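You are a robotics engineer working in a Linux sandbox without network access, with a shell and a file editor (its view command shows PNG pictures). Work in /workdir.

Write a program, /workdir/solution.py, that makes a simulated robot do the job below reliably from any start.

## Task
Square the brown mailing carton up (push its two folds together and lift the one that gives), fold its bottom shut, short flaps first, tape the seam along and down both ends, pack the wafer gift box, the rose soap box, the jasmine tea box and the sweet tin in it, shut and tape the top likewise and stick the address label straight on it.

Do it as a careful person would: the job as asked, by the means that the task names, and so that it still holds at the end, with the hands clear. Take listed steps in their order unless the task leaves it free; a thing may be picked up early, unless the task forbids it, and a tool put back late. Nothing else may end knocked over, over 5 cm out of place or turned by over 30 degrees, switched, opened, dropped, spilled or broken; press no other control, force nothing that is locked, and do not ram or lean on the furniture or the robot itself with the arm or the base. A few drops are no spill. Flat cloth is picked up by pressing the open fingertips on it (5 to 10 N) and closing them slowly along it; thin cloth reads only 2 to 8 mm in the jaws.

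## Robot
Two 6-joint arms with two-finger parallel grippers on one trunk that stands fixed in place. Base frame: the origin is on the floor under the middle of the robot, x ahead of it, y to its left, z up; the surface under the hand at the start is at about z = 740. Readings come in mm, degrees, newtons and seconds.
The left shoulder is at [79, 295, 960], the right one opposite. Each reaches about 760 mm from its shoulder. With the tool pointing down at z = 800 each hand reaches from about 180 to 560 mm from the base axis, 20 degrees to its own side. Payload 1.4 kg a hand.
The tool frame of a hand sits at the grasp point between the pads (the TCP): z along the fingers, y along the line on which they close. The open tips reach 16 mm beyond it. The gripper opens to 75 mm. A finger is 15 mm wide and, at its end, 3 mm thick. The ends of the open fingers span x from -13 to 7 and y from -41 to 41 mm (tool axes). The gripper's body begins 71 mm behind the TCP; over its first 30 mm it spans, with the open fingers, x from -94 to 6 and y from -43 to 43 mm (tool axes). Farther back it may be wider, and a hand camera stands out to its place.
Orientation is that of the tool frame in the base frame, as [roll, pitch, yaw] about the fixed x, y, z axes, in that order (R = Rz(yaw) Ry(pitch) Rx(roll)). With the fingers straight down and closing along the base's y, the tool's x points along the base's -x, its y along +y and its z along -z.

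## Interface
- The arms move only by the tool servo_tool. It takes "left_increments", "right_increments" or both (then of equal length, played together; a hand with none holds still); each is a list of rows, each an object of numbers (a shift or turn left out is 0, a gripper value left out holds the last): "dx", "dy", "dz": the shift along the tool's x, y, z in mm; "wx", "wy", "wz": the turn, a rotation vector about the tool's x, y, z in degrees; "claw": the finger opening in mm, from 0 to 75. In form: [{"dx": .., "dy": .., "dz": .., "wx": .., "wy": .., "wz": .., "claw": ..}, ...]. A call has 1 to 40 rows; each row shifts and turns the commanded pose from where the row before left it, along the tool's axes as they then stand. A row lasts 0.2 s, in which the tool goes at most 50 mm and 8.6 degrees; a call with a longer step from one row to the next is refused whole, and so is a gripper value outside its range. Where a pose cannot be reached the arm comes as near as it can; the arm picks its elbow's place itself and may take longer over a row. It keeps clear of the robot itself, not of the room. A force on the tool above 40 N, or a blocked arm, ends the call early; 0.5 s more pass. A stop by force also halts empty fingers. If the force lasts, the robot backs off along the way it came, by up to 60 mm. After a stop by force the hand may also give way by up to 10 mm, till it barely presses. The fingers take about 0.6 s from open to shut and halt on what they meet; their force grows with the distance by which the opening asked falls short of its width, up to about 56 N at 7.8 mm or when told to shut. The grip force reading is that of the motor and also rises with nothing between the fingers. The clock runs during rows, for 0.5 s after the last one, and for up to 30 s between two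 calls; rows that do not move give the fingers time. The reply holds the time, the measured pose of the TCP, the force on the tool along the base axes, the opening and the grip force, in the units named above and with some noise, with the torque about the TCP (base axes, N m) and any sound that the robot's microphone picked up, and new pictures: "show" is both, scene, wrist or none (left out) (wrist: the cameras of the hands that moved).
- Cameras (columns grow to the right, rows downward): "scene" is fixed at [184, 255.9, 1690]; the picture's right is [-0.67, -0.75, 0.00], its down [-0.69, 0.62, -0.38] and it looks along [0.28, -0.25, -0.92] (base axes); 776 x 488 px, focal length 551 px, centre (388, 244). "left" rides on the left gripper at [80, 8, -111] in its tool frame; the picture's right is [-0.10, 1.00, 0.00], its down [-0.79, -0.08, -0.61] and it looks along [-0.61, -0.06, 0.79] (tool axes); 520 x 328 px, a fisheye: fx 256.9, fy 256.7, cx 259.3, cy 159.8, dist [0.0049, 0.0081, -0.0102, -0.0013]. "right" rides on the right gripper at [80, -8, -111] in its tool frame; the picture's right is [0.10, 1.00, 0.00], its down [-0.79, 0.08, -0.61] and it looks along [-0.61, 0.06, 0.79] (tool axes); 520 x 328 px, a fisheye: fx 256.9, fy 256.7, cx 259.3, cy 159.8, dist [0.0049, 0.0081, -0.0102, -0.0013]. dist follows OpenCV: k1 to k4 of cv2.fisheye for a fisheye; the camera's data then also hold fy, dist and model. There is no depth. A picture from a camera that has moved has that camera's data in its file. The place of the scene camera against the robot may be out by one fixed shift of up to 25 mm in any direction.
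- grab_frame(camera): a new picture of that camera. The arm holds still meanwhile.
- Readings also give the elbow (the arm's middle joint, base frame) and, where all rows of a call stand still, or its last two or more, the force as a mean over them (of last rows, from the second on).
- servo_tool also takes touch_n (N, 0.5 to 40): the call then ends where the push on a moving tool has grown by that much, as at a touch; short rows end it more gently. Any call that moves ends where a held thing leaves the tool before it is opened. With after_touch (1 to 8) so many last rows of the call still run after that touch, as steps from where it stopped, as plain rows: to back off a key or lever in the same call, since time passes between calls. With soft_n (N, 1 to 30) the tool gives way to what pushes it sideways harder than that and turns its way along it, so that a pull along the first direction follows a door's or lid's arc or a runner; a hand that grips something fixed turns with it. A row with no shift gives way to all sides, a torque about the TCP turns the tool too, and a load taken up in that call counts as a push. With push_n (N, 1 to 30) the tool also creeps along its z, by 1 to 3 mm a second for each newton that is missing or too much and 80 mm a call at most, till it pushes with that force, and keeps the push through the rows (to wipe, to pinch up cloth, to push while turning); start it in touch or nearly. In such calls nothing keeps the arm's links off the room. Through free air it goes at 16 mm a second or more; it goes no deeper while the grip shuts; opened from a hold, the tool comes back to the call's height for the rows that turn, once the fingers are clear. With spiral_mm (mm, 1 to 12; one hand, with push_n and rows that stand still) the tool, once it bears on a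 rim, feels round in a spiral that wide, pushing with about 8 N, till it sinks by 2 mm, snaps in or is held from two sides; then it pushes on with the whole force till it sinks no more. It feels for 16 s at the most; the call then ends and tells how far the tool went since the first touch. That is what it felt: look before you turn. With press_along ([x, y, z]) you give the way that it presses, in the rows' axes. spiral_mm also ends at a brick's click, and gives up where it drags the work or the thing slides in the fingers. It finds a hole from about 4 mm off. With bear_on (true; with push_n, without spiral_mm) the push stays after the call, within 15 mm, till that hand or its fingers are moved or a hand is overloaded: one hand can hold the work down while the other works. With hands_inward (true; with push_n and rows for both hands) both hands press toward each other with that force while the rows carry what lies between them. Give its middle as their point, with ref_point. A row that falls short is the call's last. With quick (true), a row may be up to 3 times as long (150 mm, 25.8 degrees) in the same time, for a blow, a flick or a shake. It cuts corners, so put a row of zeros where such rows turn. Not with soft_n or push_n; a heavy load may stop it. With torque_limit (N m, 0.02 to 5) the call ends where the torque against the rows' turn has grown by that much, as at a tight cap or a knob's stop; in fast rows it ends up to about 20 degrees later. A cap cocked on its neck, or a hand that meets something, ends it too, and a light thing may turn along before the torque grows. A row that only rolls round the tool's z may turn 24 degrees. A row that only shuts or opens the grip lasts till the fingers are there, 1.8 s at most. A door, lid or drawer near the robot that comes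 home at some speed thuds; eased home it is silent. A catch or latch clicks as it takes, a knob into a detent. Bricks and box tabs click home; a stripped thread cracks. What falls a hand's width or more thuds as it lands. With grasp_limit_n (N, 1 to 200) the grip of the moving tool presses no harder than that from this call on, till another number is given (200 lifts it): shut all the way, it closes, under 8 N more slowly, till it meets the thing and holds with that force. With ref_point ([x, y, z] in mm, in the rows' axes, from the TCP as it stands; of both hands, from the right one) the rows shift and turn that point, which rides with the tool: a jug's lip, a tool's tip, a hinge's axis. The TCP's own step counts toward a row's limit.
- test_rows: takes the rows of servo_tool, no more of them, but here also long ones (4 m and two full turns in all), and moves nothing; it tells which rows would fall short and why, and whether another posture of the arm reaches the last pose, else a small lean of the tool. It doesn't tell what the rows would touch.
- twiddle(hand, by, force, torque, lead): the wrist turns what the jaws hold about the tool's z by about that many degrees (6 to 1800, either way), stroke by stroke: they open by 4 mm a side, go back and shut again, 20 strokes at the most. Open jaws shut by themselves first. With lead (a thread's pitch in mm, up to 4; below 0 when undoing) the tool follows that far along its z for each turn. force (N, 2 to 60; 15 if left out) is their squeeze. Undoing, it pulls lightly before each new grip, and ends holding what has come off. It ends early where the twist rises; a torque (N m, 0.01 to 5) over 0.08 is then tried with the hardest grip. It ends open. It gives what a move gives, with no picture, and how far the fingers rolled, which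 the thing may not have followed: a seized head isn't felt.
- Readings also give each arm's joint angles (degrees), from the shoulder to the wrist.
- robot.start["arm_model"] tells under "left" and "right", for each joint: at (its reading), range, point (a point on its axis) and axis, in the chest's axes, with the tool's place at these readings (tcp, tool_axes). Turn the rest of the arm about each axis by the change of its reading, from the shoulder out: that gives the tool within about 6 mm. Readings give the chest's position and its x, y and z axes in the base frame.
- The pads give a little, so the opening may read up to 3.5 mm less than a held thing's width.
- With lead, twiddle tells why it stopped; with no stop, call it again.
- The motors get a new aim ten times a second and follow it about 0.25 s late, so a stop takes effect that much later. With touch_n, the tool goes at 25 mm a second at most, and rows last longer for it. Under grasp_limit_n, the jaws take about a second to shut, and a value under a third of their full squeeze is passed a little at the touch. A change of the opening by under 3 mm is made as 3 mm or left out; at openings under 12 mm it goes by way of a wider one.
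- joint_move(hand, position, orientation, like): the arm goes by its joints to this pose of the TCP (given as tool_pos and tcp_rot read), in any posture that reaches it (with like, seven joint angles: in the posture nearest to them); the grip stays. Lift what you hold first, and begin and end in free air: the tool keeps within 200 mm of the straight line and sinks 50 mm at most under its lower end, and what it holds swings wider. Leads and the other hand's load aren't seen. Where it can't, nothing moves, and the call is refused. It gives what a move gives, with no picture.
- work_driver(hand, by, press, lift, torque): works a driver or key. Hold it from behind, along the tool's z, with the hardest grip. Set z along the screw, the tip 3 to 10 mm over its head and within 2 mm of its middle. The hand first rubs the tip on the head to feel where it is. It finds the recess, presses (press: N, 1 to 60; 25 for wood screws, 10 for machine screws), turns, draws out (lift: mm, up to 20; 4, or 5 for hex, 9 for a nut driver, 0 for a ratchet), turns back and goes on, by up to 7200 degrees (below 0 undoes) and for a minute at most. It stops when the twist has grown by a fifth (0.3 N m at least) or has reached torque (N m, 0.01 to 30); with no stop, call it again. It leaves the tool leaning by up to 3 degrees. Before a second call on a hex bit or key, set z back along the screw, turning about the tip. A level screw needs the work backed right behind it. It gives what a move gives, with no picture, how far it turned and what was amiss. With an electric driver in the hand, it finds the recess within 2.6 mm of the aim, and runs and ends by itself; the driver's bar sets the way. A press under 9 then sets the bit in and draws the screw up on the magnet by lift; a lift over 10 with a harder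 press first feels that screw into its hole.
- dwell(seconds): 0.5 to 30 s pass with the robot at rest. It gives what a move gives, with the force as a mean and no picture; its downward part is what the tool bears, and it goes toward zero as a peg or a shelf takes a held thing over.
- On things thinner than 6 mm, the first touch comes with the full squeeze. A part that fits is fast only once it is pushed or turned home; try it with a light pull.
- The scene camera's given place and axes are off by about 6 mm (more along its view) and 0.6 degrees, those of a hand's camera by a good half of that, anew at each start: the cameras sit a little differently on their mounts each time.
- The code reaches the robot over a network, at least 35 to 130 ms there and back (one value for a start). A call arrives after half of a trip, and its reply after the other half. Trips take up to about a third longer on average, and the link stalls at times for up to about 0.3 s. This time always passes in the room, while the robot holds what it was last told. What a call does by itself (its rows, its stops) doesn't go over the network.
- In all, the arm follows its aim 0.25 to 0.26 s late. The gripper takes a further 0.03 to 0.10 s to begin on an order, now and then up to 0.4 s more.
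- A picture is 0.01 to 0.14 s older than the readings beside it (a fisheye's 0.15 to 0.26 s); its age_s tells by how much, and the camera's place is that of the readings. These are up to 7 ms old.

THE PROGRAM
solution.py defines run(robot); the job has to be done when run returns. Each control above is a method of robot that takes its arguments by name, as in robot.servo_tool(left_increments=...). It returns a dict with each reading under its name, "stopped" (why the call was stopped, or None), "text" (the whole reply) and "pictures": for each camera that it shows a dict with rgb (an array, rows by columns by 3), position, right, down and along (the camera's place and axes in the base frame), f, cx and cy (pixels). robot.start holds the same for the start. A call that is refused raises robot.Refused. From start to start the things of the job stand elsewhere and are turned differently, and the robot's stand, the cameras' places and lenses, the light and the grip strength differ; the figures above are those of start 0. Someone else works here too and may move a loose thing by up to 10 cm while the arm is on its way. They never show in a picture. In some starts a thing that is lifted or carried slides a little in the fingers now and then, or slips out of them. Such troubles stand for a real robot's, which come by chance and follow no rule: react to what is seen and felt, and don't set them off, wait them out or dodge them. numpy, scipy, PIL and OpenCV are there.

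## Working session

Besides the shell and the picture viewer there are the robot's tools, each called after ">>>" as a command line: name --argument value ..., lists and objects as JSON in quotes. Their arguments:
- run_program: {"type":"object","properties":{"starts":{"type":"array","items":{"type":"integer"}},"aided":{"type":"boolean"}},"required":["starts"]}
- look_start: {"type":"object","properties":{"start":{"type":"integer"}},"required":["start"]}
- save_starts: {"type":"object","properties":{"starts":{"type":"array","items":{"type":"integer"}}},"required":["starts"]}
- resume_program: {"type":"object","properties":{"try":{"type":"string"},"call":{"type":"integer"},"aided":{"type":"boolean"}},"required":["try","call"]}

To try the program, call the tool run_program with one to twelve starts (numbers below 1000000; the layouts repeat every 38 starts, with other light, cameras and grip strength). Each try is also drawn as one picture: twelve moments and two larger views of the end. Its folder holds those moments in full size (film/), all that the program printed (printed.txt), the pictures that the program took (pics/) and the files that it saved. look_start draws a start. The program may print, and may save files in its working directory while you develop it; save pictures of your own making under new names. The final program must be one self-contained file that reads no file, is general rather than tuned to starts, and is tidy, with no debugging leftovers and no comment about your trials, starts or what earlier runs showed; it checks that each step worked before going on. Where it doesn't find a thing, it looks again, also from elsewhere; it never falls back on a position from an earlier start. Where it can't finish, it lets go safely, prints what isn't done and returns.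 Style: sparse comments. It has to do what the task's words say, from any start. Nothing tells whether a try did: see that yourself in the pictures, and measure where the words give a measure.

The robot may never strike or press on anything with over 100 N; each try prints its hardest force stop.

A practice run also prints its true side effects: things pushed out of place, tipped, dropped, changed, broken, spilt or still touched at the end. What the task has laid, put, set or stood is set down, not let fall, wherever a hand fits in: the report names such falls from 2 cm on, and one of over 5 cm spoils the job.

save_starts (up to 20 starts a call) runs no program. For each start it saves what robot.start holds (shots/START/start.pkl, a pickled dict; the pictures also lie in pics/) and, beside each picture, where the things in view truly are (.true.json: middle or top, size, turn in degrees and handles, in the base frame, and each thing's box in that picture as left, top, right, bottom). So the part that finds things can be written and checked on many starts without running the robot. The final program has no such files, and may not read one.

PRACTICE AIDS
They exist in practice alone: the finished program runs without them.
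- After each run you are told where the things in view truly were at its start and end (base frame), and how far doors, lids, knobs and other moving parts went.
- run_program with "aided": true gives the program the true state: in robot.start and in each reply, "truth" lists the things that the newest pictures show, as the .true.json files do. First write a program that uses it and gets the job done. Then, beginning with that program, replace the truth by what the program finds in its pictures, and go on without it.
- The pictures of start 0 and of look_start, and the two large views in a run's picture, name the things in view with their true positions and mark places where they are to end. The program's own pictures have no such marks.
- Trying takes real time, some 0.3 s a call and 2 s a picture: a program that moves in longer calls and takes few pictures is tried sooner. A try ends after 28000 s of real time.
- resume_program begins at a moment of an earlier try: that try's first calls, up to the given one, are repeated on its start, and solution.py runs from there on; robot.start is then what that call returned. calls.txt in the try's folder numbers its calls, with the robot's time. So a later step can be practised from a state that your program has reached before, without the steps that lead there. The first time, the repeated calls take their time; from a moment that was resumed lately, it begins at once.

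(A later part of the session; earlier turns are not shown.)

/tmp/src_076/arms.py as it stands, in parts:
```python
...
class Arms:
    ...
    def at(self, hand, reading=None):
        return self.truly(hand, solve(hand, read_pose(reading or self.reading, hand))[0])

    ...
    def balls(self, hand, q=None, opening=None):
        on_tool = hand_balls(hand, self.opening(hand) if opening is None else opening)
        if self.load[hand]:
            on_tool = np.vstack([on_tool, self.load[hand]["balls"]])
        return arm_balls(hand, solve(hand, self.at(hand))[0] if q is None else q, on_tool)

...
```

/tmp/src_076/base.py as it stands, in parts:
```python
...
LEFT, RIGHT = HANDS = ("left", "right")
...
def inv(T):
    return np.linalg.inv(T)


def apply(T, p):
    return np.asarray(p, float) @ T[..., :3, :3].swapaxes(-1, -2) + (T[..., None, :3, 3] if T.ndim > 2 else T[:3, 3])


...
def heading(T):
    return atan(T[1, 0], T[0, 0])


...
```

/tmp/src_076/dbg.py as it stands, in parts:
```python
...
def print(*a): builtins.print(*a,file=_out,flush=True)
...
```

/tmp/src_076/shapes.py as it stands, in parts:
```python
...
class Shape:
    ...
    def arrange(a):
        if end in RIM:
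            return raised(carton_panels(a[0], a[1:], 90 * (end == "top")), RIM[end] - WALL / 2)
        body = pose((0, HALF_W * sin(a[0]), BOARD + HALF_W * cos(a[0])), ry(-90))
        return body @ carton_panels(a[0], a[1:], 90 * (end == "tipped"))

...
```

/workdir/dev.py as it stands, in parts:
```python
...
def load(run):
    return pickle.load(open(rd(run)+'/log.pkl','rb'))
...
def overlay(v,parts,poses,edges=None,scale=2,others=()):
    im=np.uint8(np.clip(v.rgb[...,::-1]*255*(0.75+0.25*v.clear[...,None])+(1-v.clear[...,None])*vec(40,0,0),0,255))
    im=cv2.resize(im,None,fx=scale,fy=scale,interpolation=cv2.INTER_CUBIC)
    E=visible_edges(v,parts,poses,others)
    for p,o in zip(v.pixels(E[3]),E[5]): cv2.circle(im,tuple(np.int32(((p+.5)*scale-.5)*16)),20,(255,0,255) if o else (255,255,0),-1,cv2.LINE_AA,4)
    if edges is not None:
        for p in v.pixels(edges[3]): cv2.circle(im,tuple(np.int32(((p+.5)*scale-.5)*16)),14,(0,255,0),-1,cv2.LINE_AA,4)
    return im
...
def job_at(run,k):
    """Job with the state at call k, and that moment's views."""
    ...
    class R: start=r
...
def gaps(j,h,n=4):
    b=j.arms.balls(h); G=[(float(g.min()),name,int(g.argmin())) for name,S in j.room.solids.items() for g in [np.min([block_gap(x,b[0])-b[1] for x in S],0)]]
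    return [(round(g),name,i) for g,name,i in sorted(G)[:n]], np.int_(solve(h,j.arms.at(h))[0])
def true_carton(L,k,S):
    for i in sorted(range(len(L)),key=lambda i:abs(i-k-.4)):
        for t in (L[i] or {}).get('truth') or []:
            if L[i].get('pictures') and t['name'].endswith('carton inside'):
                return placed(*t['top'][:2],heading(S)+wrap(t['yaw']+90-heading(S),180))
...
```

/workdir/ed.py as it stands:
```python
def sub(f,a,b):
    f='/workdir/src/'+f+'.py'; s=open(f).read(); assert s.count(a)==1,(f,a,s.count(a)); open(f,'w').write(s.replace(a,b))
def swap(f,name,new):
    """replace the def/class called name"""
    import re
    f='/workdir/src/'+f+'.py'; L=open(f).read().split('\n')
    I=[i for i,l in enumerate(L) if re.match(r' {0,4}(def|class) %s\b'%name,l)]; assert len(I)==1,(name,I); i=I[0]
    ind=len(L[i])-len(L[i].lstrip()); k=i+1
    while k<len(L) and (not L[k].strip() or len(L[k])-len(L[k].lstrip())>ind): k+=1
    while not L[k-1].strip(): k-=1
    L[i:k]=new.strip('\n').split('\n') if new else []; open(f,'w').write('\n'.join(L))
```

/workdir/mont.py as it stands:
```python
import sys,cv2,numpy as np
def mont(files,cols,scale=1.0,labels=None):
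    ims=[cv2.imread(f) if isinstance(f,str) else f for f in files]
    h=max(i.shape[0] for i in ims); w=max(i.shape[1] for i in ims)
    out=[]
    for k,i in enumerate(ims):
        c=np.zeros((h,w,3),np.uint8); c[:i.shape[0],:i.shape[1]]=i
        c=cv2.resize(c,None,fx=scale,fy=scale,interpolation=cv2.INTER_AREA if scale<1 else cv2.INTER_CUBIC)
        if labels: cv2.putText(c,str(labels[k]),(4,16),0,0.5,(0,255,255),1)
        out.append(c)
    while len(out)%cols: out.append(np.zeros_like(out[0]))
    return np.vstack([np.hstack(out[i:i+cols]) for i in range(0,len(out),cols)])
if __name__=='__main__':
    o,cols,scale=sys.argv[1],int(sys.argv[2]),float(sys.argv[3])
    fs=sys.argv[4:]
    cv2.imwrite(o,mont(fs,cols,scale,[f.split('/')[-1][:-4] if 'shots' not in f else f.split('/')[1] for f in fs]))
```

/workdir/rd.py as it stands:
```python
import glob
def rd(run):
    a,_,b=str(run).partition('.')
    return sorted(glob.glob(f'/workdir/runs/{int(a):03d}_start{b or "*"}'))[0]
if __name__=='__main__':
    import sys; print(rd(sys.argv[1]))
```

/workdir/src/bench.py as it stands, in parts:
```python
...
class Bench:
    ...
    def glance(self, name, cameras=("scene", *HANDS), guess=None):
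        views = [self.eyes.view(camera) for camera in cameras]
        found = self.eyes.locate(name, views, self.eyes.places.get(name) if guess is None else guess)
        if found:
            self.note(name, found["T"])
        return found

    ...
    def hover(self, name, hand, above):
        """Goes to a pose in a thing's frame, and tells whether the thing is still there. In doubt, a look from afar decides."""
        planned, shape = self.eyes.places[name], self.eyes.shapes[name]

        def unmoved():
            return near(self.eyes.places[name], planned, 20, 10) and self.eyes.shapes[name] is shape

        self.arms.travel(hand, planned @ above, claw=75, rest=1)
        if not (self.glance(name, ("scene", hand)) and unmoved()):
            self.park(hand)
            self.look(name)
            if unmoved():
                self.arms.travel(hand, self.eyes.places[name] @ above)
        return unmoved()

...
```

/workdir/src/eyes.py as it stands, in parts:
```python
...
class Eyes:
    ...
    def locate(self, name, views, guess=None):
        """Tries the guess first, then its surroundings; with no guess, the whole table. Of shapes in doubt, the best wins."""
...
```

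```bash
cd /workdir && export OMP_NUM_THREADS=1 && grep -E "shift gun|TROUBLE|pick/settle|   gun \[" runs/076_start3/out.txt | sed -n '/shift gun/,$p' | cut -c1-125 | uniq | head -24; cat > /tmp/e.py <<'E'
from dev import *
import re
out=open(rd('76.3')+'/out.txt').read()
for k in map(int,re.findall(r'TROUBLE[^\n]*settle\] at call (\d+)',out)):
    j,V=job_at('76.3',k); T=j.arms.at(RIGHT); b=j.arms.balls(RIGHT)
    print(k,gaps(j,RIGHT,3),np.int_(T[:3,3]),'z',T[:3,2],'x',T[:3,0],j.arms.reading['right_contact_force'],j.arms.reading['right_torque'])
    print('    ',[(i,*map(int,b[0][i])) for i in (26,27,28,29,30,31,34,35)])
E
python3 - < /tmp/e.py
```

```text
   shift gun right  cost 2.2 [  76 -503] -23 -> [ 345 -630] 21 z [ 0.  0. -1.]
   gun [(87, 0.58, 38, 0), (39, 0.28, 19, 0), (30, 0.26, 16, 0)] [  71 -532] -22 []
   gun [(37, 0.79, 20, 0)] [  76 -503] -23 []
#153 pick/settle r t 266.3 [  11 -499  801] e [-11   5  28] F [ 5.4  6.3 33.6] op 55.2
#154 pick/settle r t 267.2 [   8 -496  806] e [-21   8  41] F [0.3 0.3 2.4] op 55.9
=== TROUBLE in seal: stopped in row 2 (right hand): the force on the tool passed its limit at 43 N (the readings are from aft
   gun [(31, 0.74, 19, 0)] [  71 -503] -23 []
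   shift gun right  cost 2.5 [  71 -503] -23 -> [ 380 -595] 51 z [ 0.2  0.  -1. ]
   gun [(98, 0.6, 38, 0), (60, 0.33, 25, 0), (33, 0.25, 20, 0)] [  67 -531] -22 []
   gun [(30, 0.71, 20, 0), (28, 0.67, 19, 0), (15, 0.07, 17, 0)] [  72 -502] -23 []
#173 pick/settle r t 288.2 [  11 -499  808] e [-5  1 35] F [0.3 1.6 3.8] op 55.9
=== TROUBLE in seal: stopped in row 4 (right hand): the force on the tool passed its limit at 40 N (the readings are from aft
   gun [(27, 0.71, 17, 0)] [  70 -502] -23 []
   gun [(28, 0.72, 17, 0)] [  70 -502] -22 []
   shift gun right  cost 2.5 [  70 -502] -22 -> [ 275 -315] 142 z [-0.4  0.  -0.9]
   gun [(41, 0.38, 24, 0), (26, 0.1, 5, 0), (16, 0.12, 18, 0)] [  54 -523] -20 []
   gun [(28, 0.72, 18, 0), (28, 0.7, 18, 0), (21, 0.11, 26, 0)] [  70 -502] -23 []
#192 pick/settle r t 320.5 [  19 -500  804] e [-8  5 34] F [ 2.2  4.  25.4] op 55.4
=== TROUBLE in seal: a pose was out of reach [bring/pick/settle] at call 192
   gun [(28, 0.72, 16, 0)] [  68 -502] -22 []
   gun [(28, 0.72, 17, 0), (27, 0.69, 16, 0), (24, 0.15, 31, 0)] [  69 -501] -23 []
   shift gun right  cost 3.2 [  69 -501] -23 -> [ 345 -630] 21 z [ 0.  0. -1.]
   gun [(84, 0.57, 37, 0), (57, 0.44, 27, 0), (24, 0.22, 17, 0)] [  63 -531] -21 []
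   gun [(27, 0.69, 15, 0), (27, 0.69, 15, 0), (27, 0.69, 15, 0)] [  68 -502] -22 []
154 ([(11, 'robot', 6), (14, 'gun', 0), (86, 'table', 3)], array([-88,   6, 143,  31,  94, -64])) [  11 -500  803] z [-0.1  0.  -1. ] x [-0.9  0.4  0.1] [0.3, 0.3, 2.4] [-0.08, 0.03, -0.01]
     [(26, -62, -474, 932), (27, 65, -587, 963), (28, 64, -569, 1038), (29, 64, -524, 1039), (30, 60, -350, 1222), (31, 63, -497, 1083), (34, 62, -417, 1215), (35, 60, -327, 1025)]
173 ([(7, 'robot', 6), (14, 'gun', 0), (84, 'table', 0)], array([-99,   0, 146,  29,  79, -75])) [  13 -502  804] z [ 0.2 -0.1 -1. ] x [-0.9  0.4 -0.2] [0.3, 1.6, 3.8] [-0.11, 0.07, 0.0]
     [(26, -90, -464, 908), (27, 13, -570, 979), (28, 17, -547, 1052), (29, 24, -502, 1049), (30, 55, -323, 1223), (31, 29, -474, 1092), (34, 44, -388, 1221), (35, 56, -320, 1025)]
192 ([(10, 'robot', 18), (15, 'gun', 11), (85, 'table', 11)], array([-91,   7, 141,  41, 114, 113])) [  22 -505  801] z [-0.4  0.2 -0.9] x [ 0.8 -0.4 -0.4] [2.2, 4.0, 25.4] [-0.63, 0.23, 0.06]
     [(26, 148, -549, 872), (27, 52, -581, 958), (28, 52, -575, 1035), (29, 54, -530, 1043), (30, 58, -353, 1221), (31, 54, -503, 1086), (34, 56, -419, 1217), (35, 59, -328, 1025)]
213 ([(11, 'robot', 6), (15, 'gun', 0), (88, 'table', 3)], array([-89,   6, 143,  31,  94, -66])) [   8 -500  803] z [-0.1  0.  -1. ] x [-0.9  0.4  0.1] [2.2, 1.3, 5.3] [-0.08, 0.04, -0.01]
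     [(26, -65, -475, 933), (27, 62, -586, 963), (28, 62, -568, 1038), (29, 62, -523, 1039), (30, 60, -350, 1222), (31, 61, -496, 1083), (34, 61, -416, 1215), (35, 60, -327, 1025)]
233 ([(8, 'robot', 6), (15, 'gun', 0), (91, 'table', 0)], array([-101,    1,  145,   30,   80,  -77])) [   4 -501  803] z [ 0.2 -0.1 -1. ] x [-0.9  0.4 -0.2] [1.5, 1.7, 7.8] [-0.15, 0.15, -0.03]
     [(26, -97, -466, 909), (27, 4, -571, 977), (28, 9, -549, 1050), (29, 18, -505, 1048), (30, 54, -327, 1223), (31, 23, -477, 1091), (34, 41, -392, 1220), (35, 55, -321, 1025)]
253 ([(9, 'robot', 6), (16, 'gun', 11), (91, 'table', 3)], array([-91,   6, 144,  31,  93, -66])) [   3 -497  803] z [-0.1  0.  -1. ] x [-0.9  0.4  0.1] [1.1, 0.7, 5.0] [-0.06, 0.05, -0.03]
     [(26, -70, -470, 932), (27, 53, -585, 964), (28, 53, -566, 1039), (29, 54, -521, 1040), (30, 58, -347, 1222), (31, 55, -494, 1084), (34, 57, -414, 1216), (35, 59, -326, 1025)]
```

```bash
cd /workdir && export OMP_NUM_THREADS=1 && python3 - <<'E'
from ed import *
sub('bench','''        if not (self.glance(name, ("scene", hand)) and unmoved()):
''','''        found = self.glance(name, ("scene", hand))
        if not (found and (unmoved() or found["merit"] > 20)):
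''')
E
sed -n '/=== 4 seal.*call 179/,/=== 4 seal.*done/p;/=== 10 pack.*call 548/,/=== 10 pack.*done/p;/=== 12 seal.*call 620/,/=== 12 seal.*done/p' runs/076_start20/out.txt | grep -E "^===|tape |runs|shift |proud|shifted|   carton|jasmine tea box \[" | cut -c1-140 | sed 's/ \[(.*)\]//' | uniq
```

```text
=== 4 seal ['bottom'] round at call 179
   carton [ 324 -171] 18 [-1 90 89 94 90]
   tape left [ 0  0  0  0  7  5  1  0  0  0 31 41  0 -3 -1  0]
   tape right [ 0 -1  0  0 -1  2 -1  0  0  0  0  0  0  0  0  0]
   jasmine tea box [ 530 -287] 37 []
   carton [ 324 -171] 18 [-1 90 89 95 90]
   shift gun right  cost 0.1 [ 383 -461] -93 -> [ 380 -490] -93 z [ 0.  0. -1.]
   carton [ 324 -172] 18 [-1 86 88 95 90]
#214 seal/tape l t 347.3 [295 -85 944] e [ 10 -19  43] F [0.3 1.3 9.3] op 60.0
#214 seal/tape r t 347.3 [ 380 -342 1051] e [-2 -2 10] F [-0.3 -0.9 -3.1] op 21.8
#221 seal/tape l t 360.6 [280 -64 961] e [ -8   7 -12] F [ 0.2  0.8 -2.9] op 60.0
runs 0
=== 4 seal ['bottom'] round at call 229
   carton [302 -45] 27 [ 1 85 88 94 90]
   tape left [ 0  0  0  0  5  4  0  0  0 -1  0 44 -1  0  0  0]
   tape right [22 22 22 22 -1  0  2 -2  0  0  0  0  0  0  0  0]
   jasmine tea box [ 530 -286] 36 []
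   carton [302 -45] 27 [ 1 84 88 93 90]
   carton [ 321 -168] 127 [-2 83 88 92 90]
   carton [ 328 -168] -167 [ 1 85 88 93 89]
#263 seal/tape l t 445.1 [310 -76 942] e [  9 -15  41] F [-0.5  3.  11. ] op 60.0
#263 seal/tape r t 445.1 [ 353 -349 1053] e [-2 -4 11] F [ 0.   1.2 -3.9] op 21.8
#270 seal/tape l t 458.5 [299 -57 968] e [-6  6 -5] F [-1.   2.2 -0.1] op 60.2
runs 0
=== 4 seal ['bottom'] round at call 281
   carton [353 -71] 54 [ 0 18 86 15 82]
   jasmine tea box [ 530 -287] 36 []
   carton [372 -42] 58 [-4 26 85 38 86]
   carton [ 318 -184] 42 [ 0 47 86 46 90]
   carton [ 331 -165] 32 [-2 48 87 46 90]
   carton [ 327 -168] 23 [-2 49 87 46 90]
=== TROUBLE in seal: the right hand cannot reach its place [fold_long/travel] at call 319
=== 4 seal ['bottom'] round at call 325
   carton [ 330 -157] 20 [-2 44 86 46 89]
   jasmine tea box [ 530 -286] 36 []
   carton [ 330 -157] 20 [-2 44 86 46 89]
   shifted -2.4145854401429645
   proud 1.2829408292641062
#369 seal/tape l t 641.8 [290 -70 943] e [  5 -16  42] F [-0.6  2.9 13.4] op 60.0
#369 seal/tape r t 641.8 [ 390 -325 1051] e [-2 -1  9] F [ 0.4 -0.5 -4.3] op 21.8
#376 seal/tape l t 654.2 [286 -61 973] e [-2 -3  0] F [-0.3  0.4 -0.5] op 60.2
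runs 4
=== 4 seal ['bottom'] round at call 384
   carton [ 332 -144] 25 [-1 88 89 88 90]
   tape left [23 24 24 24 15 17 16 17 17 17 18 18 18 19 20 20]
   tape right [13 15 14 16 25 22 22 21 21 21 20 21 22 22 22 17]
=== 4 seal ['bottom'] done at call 388 (no readings)
=== 10 pack ['jasmine tea box'] round at call 548 (no readings)
   jasmine tea box [ 512 -347] -119 []
   carton [ 333 -170] 17 [ 2  1  0 -3  0]
   jasmine tea box [ 516 -350] 60 []
   jasmine tea box [ 512 -348] 61 []
=== 10 pack ['jasmine tea box'] round at call 555 (no readings)
   jasmine tea box [ 512 -348] 61 []
   carton [ 333 -170] 17 [ 2  1  0 -3  0]
   jasmine tea box [ 515 -349] -113 []
   jasmine tea box [ 512 -347] -119 []
=== 10 pack ['jasmine tea box'] round at call 562 (no readings)
   jasmine tea box [ 512 -347] -119 []
   carton [ 333 -170] 17 [ 2  1 -1 -3  0]
   jasmine tea box [ 518 -349] -119 []
=== 10 pack ['jasmine tea box'] round at call 577
   carton [ 331 -169] 18 [ 2  1  0 -3  0]
=== 10 pack ['jasmine tea box'] done at call 583 (no readings)
=== 12 seal ['top'] round at call 620
   carton [ 331 -168] 0 [ 2  0 83 -2 81]
   carton [ 334 -170] 13 [ 2  0 83 -2 82]
   shifted 1.574235672537739
   proud 5.071603783104749
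=== TROUBLE in seal: the tape did not take [tack] at call 685
=== 12 seal ['top'] round at call 698
   carton [ 332 -175] 15 [ 0 90 89 85 89]
   tape left [ 15   0   0   0  -1   0   2   1   0  23 111  10   0  -2  -1   0]
   tape right [ 9  1  0  0 -2  0 -3 -1 -1 -3 -3 -3 -2 -2 -1  1]
   carton [ 332 -175] 15 [ 0 90 89 80 89]
#712 seal/tape l t 1190.1 [301 -86 868] e [  5 -20  41] F [-4.1  7.3 10.5] op 60.0
#712 seal/tape r t 1190.1 [ 375 -346  979] e [-6  0 12] F [-1.3 -0.9 -3.1] op 21.8
#719 seal/tape l t 1203.3 [301 -74 897] e [ 0 -3 -1] F [ 0.4 -1.2 -2.4] op 60.0
runs 0
=== 12 seal ['top'] round at call 728
   carton [ 339 -181] 11 [ 0 91 89 83 89]
   tape left [15  0  0  0 -8 -1  1  0  1 34 93  5 -1  0  0 -1]
   tape right [ 7  0  0  0 -3  0 -1 -2 -3 -1 -2 -2 -1 -1  0  3]
   carton [ 339 -181] 11 [ 0 91 89 83 89]
#743 seal/tape l t 1247.1 [308 -85 846] e [ -2 -14  19] F [-1.7 -0.2  2.9] op 60.0
#743 seal/tape r t 1247.1 [ 361 -357  978] e [-4  0 11] F [ 0.2 -0.4 -3.5] op 21.8
#750 seal/tape l t 1260.2 [314 -78 896] e [-1 -2 -2] F [-0.5 -0.5 -1.7] op 60.0
runs 0
=== 12 seal ['top'] round at call 759
   carton [ 333 -127] 1 [ 1 52 85 38 86]
   carton [ 333 -166] 16 [ 0 53 86 38 87]
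   shifted -4.480964813025871
   proud 2.6787576423881916
#809 seal/tape l t 1366.0 [295 -73 873] e [  5 -14  46] F [-3.7  6.6 17.1] op 59.8
#809 seal/tape r t 1366.0 [ 387 -334  979] e [-6  1 12] F [ 0.3 -0.3 -2.9] op 21.8
#816 seal/tape l t 1379.2 [293 -66 897] e [-3 -1 -2] F [ 1.5 -1.4 -1.2] op 60.0
runs 0
=== 12 seal ['top'] round at call 825
   carton [ 299 -114] 17 [ 0 89 89 84 89]
   tape left [13  0  0  0 26 22 20 20 15  3  0  0  0  0  0  0]
   tape right [13  0  0  0  9  6  9 13 15  0  0  0  0  0 -1  3]
   carton [ 299 -114] 17 [ 1 89 89 83 89]
   carton [ 326 -163] 18 [ 0 89 89 85 89]
#849 seal/tape l t 1439.1 [290 -67 851] e [  4 -12  23] F [-2.3  5.2  7.5] op 60.0
#849 seal/tape r t 1439.1 [ 377 -332  978] e [-6  1 11] F [-0.5  0.1 -2.4] op 21.8
#856 seal/tape l t 1452.1 [287 -63 897] e [-3 -1 -2] F [ 0.  -1.3 -0.6] op 60.0
runs 4
=== 12 seal ['top'] round at call 864
   carton [ 325 -162] 17 [ 0 87 89 87 89]
   tape left [14  0  0  0 11 20 20 20 19 21 21 20 20 21 21 22]
   tape right [13 13 13 14 21 19 17 15 13 13 14 15 17 17 20 25]
   carton [ 325 -162] 17 [ 0 87 89 87 89]
   carton [ 316 -173] 114 [ 1 83 89 86 89]
   carton [ 329 -171] 129 [ 1 82 89 86 89]
   carton [ 326 -167] -170 [ 0 87 89 87 89]
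#908 seal/tape l t 1550.5 [305 -65 849] e [ 3 -9 21] F [-0.3  3.6  6.2] op 60.0
#908 seal/tape r t 1550.5 [ 355 -342  979] e [-3  0 12] F [-0.6  0.9 -3.5] op 21.8
#915 seal/tape l t 1563.6 [303 -62 896] e [-3 -2 -3] F [-2.9  2.7 -1.1] op 60.0
runs 4
=== 12 seal ['top'] round at call 924
   carton [ 326 -165] 9 [ 0 87 89 87 89]
   tape left [22 22 23 24 16 20 19 19 20 20 20 20 21 22 21 21]
   tape right [15 15 16 16 20 18 15 13 12 12 13 15 17 19 19 24]
=== 12 seal ['top'] done at call 928 (no readings)
```

```bash
cd /workdir && grep -B3 -E "gun .*\| true" runs/076_start20/out.txt | grep -E "true" | cut -c1-170; echo; for s in 23 26 28 30 31 32 36 7; do grep -E "gun .*\| true" runs/076_start$s/out.txt | head -1 | cut -c1-170; done; sed -n '/^#209 /,/^#223 /p' runs/076_start20/out.txt | grep -E "^#.* r t|  gun |heard" | cut -c1-150
```

```text
      gun [  -7.3 -115.3  184. ] a 88 side 2 twist -1 | true [  -7.2 -117.8  187.5] a 87 side 2 twist 2
      gun [ -20.3 -130.3  184.7] a 87 side 2 twist -1 | true [  -1.5 -133.   188.1] a 86 side -3 twist -1
      gun [ -5.2 -78.6 190.3] a 90 side 1 twist 1 | true [  6.5 -77.8 191.7] a 90 side -1 twist 1
      gun [ -5.4 -95.2 115. ] a 90 side 1 twist 1 | true [ -5.4 -94.4 116.5] a 89 side 1 twist 2
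      gun [-25.8 -78.9 108.1] a 91 side 3 twist 1 | true [-22.9 -77.  110.1] a 90 side 2 twist -1
      gun [  4.5 -36.6 113.7] a 90 side 1 twist 1 | true [  8.3 -32.8 117.5] a 89 side 1 twist 1
      gun [ -1.9 -89.1 117.7] a 90 side 0 twist 1 | true [  0.4 -86.4 116.7] a 90 side -0 twist 1
      gun [ -1.1 -90.6 118.7] a 90 side 0 twist 1 | true [  1.3 -89.3 116.9] a 89 side -0 twist 1

      gun [ -2.  -85.4 189.3] a 90 side 0 twist 1 | true [  4.8 -80.4 190.8] a 90 side -0 twist 0
      gun [ -0.7 -89.3 190.6] a 90 side 1 twist 1 | true [-12.1 -87.3 190.9] a 90 side 1 twist 2
      gun [-12.3 -88.8 192.4] a 90 side 0 twist 1 | true [  5.6 -79.1 191.9] a 90 side -5 twist 3
      gun [ -4.8 -92.5 190.1] a 90 side 0 twist 1 | true [ -0.8 -89.6 191.3] a 90 side -1 twist -0
      gun [ -3.1 -78.4 190.1] a 90 side 0 twist 1 | true [ -5.3 -78.9 191.5] a 89 side -0 twist 3
      gun [ -4.1 -92.2 190.1] a 90 side 1 twist 1 | true [  1.3 -88.2 191.1] a 90 side 0 twist 1
      gun [ -2.6 -83.2 190.3] a 90 side 0 twist 1 | true [ -2.8 -81.8 190.9] a 90 side -1 twist 2
      gun [ -2.3 -85.4 189.8] a 90 side 0 twist 1 | true [ -5.1 -80.3 191. ] a 90 side -0 twist 3
#209 pick/settle r t 335.9 [ 350 -434  771] e [-9  3  3] F [0.2 0.5 0.6] op 55.8
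#210 pick/grip r t 336.9 [ 351 -434  771] e [-7  3  3] F [-0.6 -0.3  0.6] op 21.8
#211 take_gun/pick r t 338.2 [ 351 -436  828] e [-9  2 -2] F [ 0.6  0.  -4.9] op 21.8
#212 tape/travel r t 342.2 [ 386 -356 1096] e [-1 -1  7] F [-1.   0.9 -5.3] op 21.8
      gun [   1.4 -156.4  157.1] a 92 side 0 twist 0 
      gun [   1.4 -156.8  156.9] a 92 side 0 twist 0 
#214 seal/tape r t 347.3 [ 380 -342 1051] e [-2 -2 10] F [-0.3 -0.9 -3.1] op 21.8
      gun [   1.5 -142.3  111.7] a 92 side -0 twist 0 
#215 tape/both r t 349.5 [ 373 -325 1052] e [ 21 -39  29] F [ 2.3 -7.5 -2.9] op 21.8
      gun [   2.2 -124.6  112.2] a 92 side -1 twist 0 
#216 tape/both r t 351.8 [ 374 -326 1106] e [ 20 -40  19] F [ 1.1 -2.8 -8.1] op 21.8
  TEXT ['heard: rip']
      gun [  -4.4 -122.2  166.5] a 92 side 1 twist -1 
#217 tape/both r t 354.2 [ 375 -319 1141] e [  5 -12   9] F [ 2.  -1.8 -4.2] op 21.8
      gun [  -2.  -116.3  200.3] a 92 side 1 twist -0 
#218 tape/roll r t 355.9 [ 368 -305 1127] e [ 21 -10  52] F [-0.6 -1.8 -0.7] op 21.8
      gun [  -7.3 -115.3  184. ] a 88 side 2 twist -1 
      gun [  -7.3 -115.3  184. ] a 88 side 2 twist -1 | true [  -7.2 -117.8  187.5] a 87 side 2 twist 2
#220 tape/roll r t 358.9 [ 347 -252 1126] e [ 33 -45  56] F [  5.1 -11.4   0.6] op 22.2
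      gun [ -19.2 -110.1  182. ] a 75 side 5 twist -9 
      gun [ -6.1 -51.5 183.4] a 83 side 2 twist -4 
      gun [ -5.  -37.4 183.2] a 85 side 1 twist -3 
#223 tape/roll r t 366.8 [ 314 -136 1128] e [ 22 -12  50] F [ 4.1 -4.9  4.2] op 21.8
```

```bash
cd /workdir && cat > tp.py <<'E'
import re,glob,sys
for r in sys.argv[1:]:
  for d in sorted(glob.glob(f'runs/{r}_*')):
    t=open(d+'/out.txt').read(); S=[]
    for m in re.finditer(r'#(\d+) seal/tape r(.*?)(?:runs (\d+)|TROUBLE)',t,re.S):
        g=[list(map(float,x.split())) for x in re.findall(r'tape/(?:both|roll) r [^\n]*\n(?:  TEXT[^\n]*\n)?      gun \[([^\]]*)\]',m.group(2))]
        if len(g)>3: S.append('%+3d %+3d %+3d z%+3d x%+3d n%s'%(g[1][1]+121,g[2][1]-g[1][1],g[3][1]-g[1][1],g[3][2]-(191.5 if g[2][2]>170 else 117),g[3][0],m.group(3)))
    print(d[5:8]+'.'+d[14:].ljust(2),' | '.join(S))
E
python3 tp.py 071 074 076
```

```text
071.12  +9 +21 +23 z +0 x +2 n4 |  +4 +22 +24 z +0 x +0 n4 |  +5 +23 +24 z +0 x +2 n4 |  +3 +20 +22 z +0 x +2 n4
071.16 +12 +21 +20 z +0 x +0 n5 |  +9 +21 +20 z +0 x +0 n4 | +13 +23 +23 z +0 x +2 n5 |  +7 +21 +20 z +0 x +0 n4
071.2  +18 +22 +23 z -1 x +1 n5 | +11 +23 +23 z -2 x -2 n4 |  +7 +22 +23 z -1 x -1 n4 |  +8 +22 +20 z -2 x -7 n4
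071.20 
071.22 +11 +21 +23 z -1 x +3 n5 |  +3 +21 +22 z -1 x +0 n4 | +10 +21 +23 z +0 x +2 n5 |  +7 +20 +22 z -1 x +0 n4
071.24 +16 +24 +25 z -3 x +0 n5 | +10 +24 +24 z -3 x -2 n4
071.25  +5 +21 +22 z -1 x +0 n4 |  +6 +21 +21 z -1 x +1 n4 |  +7 +19 +20 z +0 x +4 n4 |  +5 +20 +21 z +0 x +2 n4
071.3  
071.33  +9 +24 +24 z -2 x +0 n4 |  +6 +25 +23 z -2 x +0 n0
071.34 +12 +22 +23 z -4 x -1 n4 |  +8 +22 +22 z +0 x +0 n4 | +13 +20 +23 z -5 x -4 n4 | +10 +23 +23 z +0 x +0 n4
071.37 +12 +23 +24 z -3 x +1 n5 |  +8 +21 +24 z +0 x +0 n4 | +11 +21 +24 z +5 x -2 n5 | +10 +23 +24 z -2 x +0 n4
071.7  +13 +23 +24 z -1 x +1 n4 |  +4 +22 +23 z -1 x +2 n4
074.0   +4 +19 +23 z +6 x -5 n4 | +11 +22 +26 z +3 x +2 n4 | +16 +22 +25 z +0 x +1 n5 | +13 +23 +25 z +3 x +3 n4
074.17  +2 +21 +22 z -1 x +0 n4 |  +9 +20 +17 z +0 x -2 n4 |  +6 +20 +22 z +1 x +4 n4 |  +6 +22 +19 z +0 x -2 n4
074.18  +5 +24 +25 z -1 x +2 n4 |  +9 +24 +25 z -3 x +2 n4 | +13 +24 +26 z -1 x +7 n4 |  +8 +25 +25 z -2 x +6 n4
074.19  +0 +21 +24 z -1 x +0 n3 |  +1 +22 +23 z +0 x +0 n4 | +58 +21 +25 z +2 x +6 n5 |  +3 +20 +24 z +0 x +2 n4 |  +3 +22 +25 z +6 x +5 n4
074.20 +13 +20 +22 z +2 x +1 n4 | +12 +19 +22 z -4 x +0 n4
074.21 +13 +22 +26 z +0 x +1 n4 | +12 +23 +24 z -1 x -2 n4 | +15 +22 +26 z +0 x +1 n4 | +10 +24 +24 z -1 x -4 n4
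074.24 +15 +23 +23 z -2 x +1 n5 | +14 +24 +24 z -3 x +0 n4 | +15 +23 +24 z -2 x -2 n5 | +15 +25 +24 z -4 x -1 n4
074.3   +9 +24 +28 z -4 x -3 n4 |  +5 +24 +23 z -3 x -2 n4 | +44 +24 +13 z-37 x-43 nNone | +18 +23 +34 z-21 x-24 nNone
074.5  +10 +23 +23 z -2 x +3 n4 |  +6 +25 +23 z +0 x +1 n4 | +10 +23 +25 z +0 x +4 n4 |  +9 +24 +27 z +0 x +3 n4
074.6   +7 +22 +26 z -2 x +0 n4 |  +5 +25 +24 z -1 x +0 n4 |  +5 +23 +24 z -1 x +3 n4 |  +5 +22 +24 z -1 x +0 n4
076.20  -1  +5  +6 z -7 x -7 n0 | -12  +3  +3 z -6 x-20 n0 | +17 +22 +25 z -1 x -5 n4 |  +0 +21 +26 z -2 x -5 n0 | +14 +22 +27 z -8 x-25 n0 | +60 +21 +23 z -3 x +4 n0 |  +7 +20 +24 z +0 x -1 n4 |  +7 +22 +23 z +1 x -1 n4
076.23 +11 +24 +24 z -2 x -2 n4 |  +7 +25 +23 z -2 x -6 n4 |  +7 +25 +24 z -3 x -7 n4 |  +6 +25 +23 z -3 x -5 n4
076.26  +8 +24 +23 z +0 x +0 n4 |  +9 +24 +22 z +1 x +0 n4 | +10 +24 +23 z -1 x +1 n4 |  +9 +24 +23 z +1 x +0 n4
076.28  +9 +23 +22 z +0 x-12 n4 | +11 +23 +20 z +0 x -4 n4 | +10 +21 +22 z -1 x +0 n4 |  +6 +21 +20 z +0 x -2 n4
076.3  
076.30  +6 +21 +22 z -1 x -4 n4 |  +9 +22 +21 z -2 x -6 n4 | +11 +25 +24 z -1 x -4 n5 | +13 +24 +21 z -1 x -9 n4
076.31 +19 +24 +23 z -1 x -3 n5 | +10 +24 +25 z +0 x -2 n4 | +15 +24 +27 z +0 x +1 n5 | +12 +25 +27 z -1 x +0 n0
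076.32  +5 +22 +23 z -1 x -4 n4 |  +5 +23 +21 z -1 x -2 n4 |  +8 +22 +25 z -1 x +0 n4 | +16 +24 +23 z -2 x -2 n5
076.36 +14 +23 +23 z -1 x -2 n4 | +10 +22 +21 z +0 x -4 n4 | +11 +23 +23 z -1 x -3 n4 | +13 +22 +21 z -1 x -5 n4
076.7  +10 +24 +25 z -1 x -2 n4 |  +5 +23 +25 z -2 x -2 n4 |  +5 +24 +23 z -1 x -4 n4 |  +4 +22 +24 z -1 x +0 n4 | +13 +22 +22 z -2 x -4 n4
```

```bash
cd /workdir && export OMP_NUM_THREADS=1 && n=$(grep -n "^runs 0" runs/076_start31/out.txt | cut -d: -f1); sed -n "$((n-36)),$((n+40))p" runs/076_start31/out.txt | grep -E "^#.* r t|   gun |heard|tape |===" | cut -c1-130
```

```text
      gun [   2.  -151.3   80.9] a 93 side -0 twist 0 
      gun [   1.7 -152.    80.7] a 92 side -0 twist 0 
#545 seal/tape l t 948.6 [375  56 853] e [-2 -1 21] F [-1.1  1.2  4.4] op 60.0
#545 seal/tape r t 948.6 [ 449 -220  974] e [-5 -1  7] F [-0.3  0.  -4.4] op 21.9
      gun [   6.8 -138.3   35. ] a 92 side -1 twist 0 
#546 tape/both r t 950.8 [ 443 -195  973] e [  6 -31   5] F [ 2.  -5.2 -4.8] op 21.9
  TEXT ['heard: rip']
      gun [   5.6 -108.4   35.2] a 93 side -1 twist 1 
#547 tape/both r t 953.2 [ 445 -195 1029] e [  8 -31  -1] F [-2.3 -5.6 -6.3] op 21.9
  TEXT ['heard: rip, snap, rip']
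      gun [   0.6 -108.4   91.7] a 93 side 0 twist 1 
#548 tape/both r t 955.2 [ 443 -172 1064] e [1 0 2] F [-0.7 -0.2 -4.2] op 21.9
      gun [  5.6 -83.1 126.7] a 94 side -1 twist 1 
#549 tape/roll r t 957.2 [ 436 -158 1055] e [24 13 66] F [-0.9 -0.6  3.8] op 21.9
      gun [  0.4 -81.4 115.8] a 90 side -0 twist 1 
      gun [  0.4 -81.4 115.8] a 90 side -0 twist 1 | true [ 11.6 -83.7 117.6] a 89 side -5 twist 2
#551 tape/roll r t 959.8 [ 417  -80 1057] e [20  9 63] F [ 1.5 -1.2  4.8] op 21.9
  TEXT ['heard: snap']
      gun [  1.9  -5.6 116. ] a 89 side -0 twist 0 
#552 seal/tape l t 961.4 [376  59 902] e [-6  2  3] F [ 0.  -0.5 -0.7] op 60.0
      gun [  1.8  -5.  115.8] a 89 side -0 twist 0 
      gun [  1.7  -4.8 116. ] a 89 side -0 twist 0 
#554 tape/roll r t 967.2 [ 391   25 1058] e [15 11 60] F [ 0.  -2.5  3. ] op 21.9
      gun [  0.2 103.1 116.2] a 89 side -0 twist 1 
#555 cut/roll r t 969.4 [ 426  -87 1147] e [4 2 6] F [-1.  -0.1 -7.1] op 21.9
      gun [  6.4  39.4 221.5] a 105 side -1 twist 0 
#556 cut/roll r t 970.5 [ 441 -148 1146] e [5 0 5] F [ 1.4  1.4 -1.9] op 21.9
      gun [  7.1 -21.7 221.1] a 105 side -1 twist -0 
#557 put/travel r t 975.2 [ 523 -295  831] e [-8  6  1] F [ 1.2  0.2 -2.5] op 21.9
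#558 put/settle r t 976.6 [ 522 -295  785] e [-9  6  1] F [ 0.2 -0.7 -5. ] op 21.9
#559 put/settle r t 977.5 [ 517 -298  781] e [-10   7  -1] F [ 0.5  0.1 -3.3] op 21.9
#560 tape/put r t 979.1 [ 518 -300  772] e [-8  6  5] F [-0.5 -0.8  0.9] op 21.9
#561 put/grip r t 981.1 [ 518 -298  773] e [-8  8  5] F [-0.1 -0.1 -0.4] op 55.9
#562 tape/put r t 982.4 [ 518 -299  830] e [-13   2 -10] F [-1.9  0.3 -1.1] op 55.9
=== 12 seal ['top'] round at call 562
#563 park/travel r t 986.4 [ 296 -420  972] e [-4  0 -8] F [ 0.5  0.1 -0.6] op 74.8
   tape left [19 19 20 19 34 23 23 23 22 23 23 24 23 24 24 24]
   tape right [15 17 19 22 22 20 20 20 20 20 20 19 19 19 19 29]
=== 12 seal ['top'] done at call 566 (no readings)
#568 carry/travel r t 992.4 [ 430 -178  893] e [-6  1 -4] F [-3.4 -0.4  0.2] op 0.0
#569 turn/carry r t 993.6 [ 431 -178  825] e [-6  0 -1] F [ 0.4 -0.3  1.5] op 0.0
#570 turn/carry r t 997.0 [ 451 -152  822] e [ 16 -26  -8] F [ 1.9 -6.4 -0.1] op 0.0
#571 turn/carry r t 998.5 [ 474 -179  844] e [-6  1 -7] F [-1.  -0.7 -0.5] op 0.0
#573 park/travel r t 1003.5 [ 295 -422  974] e [-5 -2 -6] F [ 0.9  0.7 -0.5] op 74.8
```

```bash
cd /workdir && export OMP_NUM_THREADS=1 && cat > /tmp/e.py <<'E'
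from dev import *
for run,ks in (('76.20',range(795,816)),('74.19',range(500,530))):
    L=load(run)
    if run=='74.19':
        import re
        k0=[int(x) for x in re.findall(r'#(\d+) seal/tape r',open(rd(run)+'/out.txt').read())][2]; ks=range(k0-14,k0+7)
    j=job_at(run,ks[0])[0]; print(run)
    for k in ks:
        S=L[k]['state']['eyes']['places']['carton']
        if 'left_tool_pos' in L[k]:
            if k>ks[9]:
                T=inv(S)@j.arms.at(LEFT,L[k]); o=L[k]['left_opening']/2+2
                print(k,'L tips',np.int_(apply(T,(-2,o,16))),np.int_(apply(T,(-2,-o,16))),np.int_(L[k]['left_contact_force']),np.int_(L[k]['right_contact_force']),L[k].get('heard'))
        else:
            C=inv(S)@true_carton(L,k,S); print(k,'true carton',np.int_(C[:2,3]),int(heading(C)))
E
python3 - < /tmp/e.py
```

```text
76.20
796 true carton [-13  62] 0
797 true carton [-13  62] 0
805 L tips [ 32  94 106] [ -7  92 105] [ 0  9 21] [ 0  0 -3] snap
806 L tips [ 31 136 163] [ -8 135 162] [ 0 -1  0] [ 0  0 -4] None
807 L tips [ 31 136 163] [ -8 134 162] [0 0 0] [-1  2 -6] None
808 L tips [ -1 126 130] [ -1  68 157] [-3  4  0] [ 0  0 -3] None
809 L tips [ -2 124 102] [ -2  66 129] [-3  6 17] [ 0  0 -2] None
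810 L tips [ -2 124 102] [ -2  65 128] [-3  9 21] [ 0 -2 -3] None
811 L tips [ -2 124 102] [ -2  65 128] [-2  8 21] [ 0  0 -5] None
812 L tips [ -2 124 102] [ -2  66 127] [ 0  6 22] [ 0  0 -3] None
813 L tips [ -2 124 102] [ -2  66 127] [-2  6 22] [0 1 3] None
814 true carton [-13  62] 0
815 L tips [ -2 124 102] [ -2  66 127] [-1  6 20] [ 0 -1  2] None
74.19
764 true carton [-18  59] 1
765 true carton [-18  59] 1
774 L tips [ 28  94 105] [-11  93 103] [-4  9 22] [-2  0 -6] snap
775 L tips [ 27 135 163] [-11 134 161] [ 1 -1  0] [ 0  0 -4] None
776 L tips [ 28 134 163] [-11 133 162] [ 0 -1 -1] [ 0  0 -5] None
777 L tips [  0 124 130] [  0  67 158] [-3  0  0] [-1  0 -4] None
778 L tips [ -1 124 102] [ -1  66 130] [-3  6 18] [ 0  0 -4] None
779 L tips [ -1 123 102] [ -1  64 128] [-4  9 23] [ 2 -1 -3] None
780 L tips [ -1 123 102] [ -1  64 128] [-4 10 23] [ 0  0 -4] None
781 L tips [ -1 124 102] [  0  65 128] [-2  8 23] [ 0  0 -2] None
782 L tips [ -1 123 102] [  0  65 128] [-3  6 23] [0 1 1] None
783 true carton [-18  59] 1
784 L tips [ -1 123 102] [  0  65 128] [-2  7 23] [-2 -1  3] rip, rip
```

```bash
cd /workdir && export OMP_NUM_THREADS=1 && cat > /tmp/cl.py <<'E'
from dev import *
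import re,dev,io,contextlib
for d in sorted(glob.glob('runs/076_*')+glob.glob('runs/074_*'))[PART::2]:
    run=d[5:8]+'.'+d[14:]; L=pickle.load(open(d+'/log.pkl','rb')); out=open(d+'/out.txt').read()
    dev.load=lambda r:L; R=[]
    for m in re.finditer(r'   proud.*?#(\d+) (?:pick|hover)/travel r',out,re.S):
        k=int(m.group(1)); j,V=job_at(run,k); S=j.eyes.places['carton']; C=true_carton(L,k+1,S)
        with contextlib.redirect_stdout(io.StringIO()): f=j.eyes.locate('carton',[V['scene']],S)
        def e(T): D=inv(T)@C; return '%3d %3d %3d'%(*D[:2,3],heading(D))
        R.append(e(S)+' -> '+(e(f['T'])+' %3d %.2f'%(f['count'],f['share']) if f else 'none'))
        if run=='074.19': cv2.imwrite('v/a.png',overlay(V['scene'],j.eyes.shapes['carton'].parts,S@j.eyes.shapes['carton'].arrange(j.eyes.shapes['carton'].angles),scale=1))
    print(run.ljust(7),' | '.join(R),flush=True)
E
(echo PART=0; cat /tmp/cl.py) | python3 - > /tmp/c0.txt 2>&1 & (echo PART=1; cat /tmp/cl.py) | python3 - > /tmp/c1.txt 2>&1; wait; cat /tmp/c0.txt /tmp/c1.txt
```

```text
074.0    -3   0   0 ->  -3   0   0 231 0.86 |   0   0   0 ->   0  -1  -2 245 0.91
074.18   -5   2   3 ->  -2   5   1 190 0.74 |   0   5   0 ->  -1   4  -1 220 0.85
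074.20   -4   3   0 ->   0   3   0 283 0.89
074.24   -2   7   0 ->  -2   6   0 189 0.91 |  -1   6   0 ->   0   5   0 229 0.91
074.5    -4   7   0 ->   0   6   0 170 0.80 |   0   6   0 ->   1   4   0 228 0.95
076.20   -5   2   0 ->   0   1   0 234 0.80 |  -6  -2   0 ->   0  -2   1 237 0.81 |   0   3   1 ->   5   6   0 217 0.88 | -13  62   0 -> -12  60  -1 295 0.89
076.26  -10   1   0 ->  -6   3   0 232 0.83 |  -4   1   0 ->  -4   1   0 278 0.94
076.3   
076.31   -5   5   0 ->  -3   1   0 183 0.88 |   0   0   0 ->   0  -1  -1 263 0.94
076.36   -4   4   0 ->  -2   3   0 171 0.94 |   1   0   8 ->  -1   1   8 150 0.93
074.17   -1   8   1 ->   1   8   0 174 0.84 |   0   8   1 ->   2   8   0 199 1.00
074.19   -4   1   0 ->  -2  -2   0 155 0.97 |  -5  -1   0 ->  -2  -2   0 153 0.93 |  -3  -1   0 ->  -1  -3   0 154 0.89 | -29  45   6 -> -20  50   1 166 0.86 | -18  59   1 -> -11  61  -1 164 0.89
074.21   -3   0   0 ->  -3  -1   0 193 0.84 |  -2  -1   0 ->  -3  -1  -1 194 0.85
074.3     1  -5   0 ->   1  -1   0 120 0.75 |   0  -1   1 ->   0  -5   0 145 0.82
074.6     0   5   0 ->   0   4   0 250 0.92 |   1   5   0 ->   0   6   0 256 0.90
076.23   -7   5   0 ->  -2   3   0 180 0.81 |  -4   3   0 ->   0   1   0 220 0.96
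076.28   -3  12   1 ->  -2   9   1 174 0.86 |   1   8   0 ->   1   7   0 274 0.92
076.30    0   2   0 ->   1   1   0 162 0.92 |   2   2   0 ->   0   1   0 157 0.91
076.32   -2   4   0 ->  -4   2   1 189 0.75 |  -1   2   0 ->  -2   0   0 241 0.89
076.7     1   6   0 ->   0   6   0 297 0.89 |   0   6   0 ->  -1   6   0 274 0.97
```

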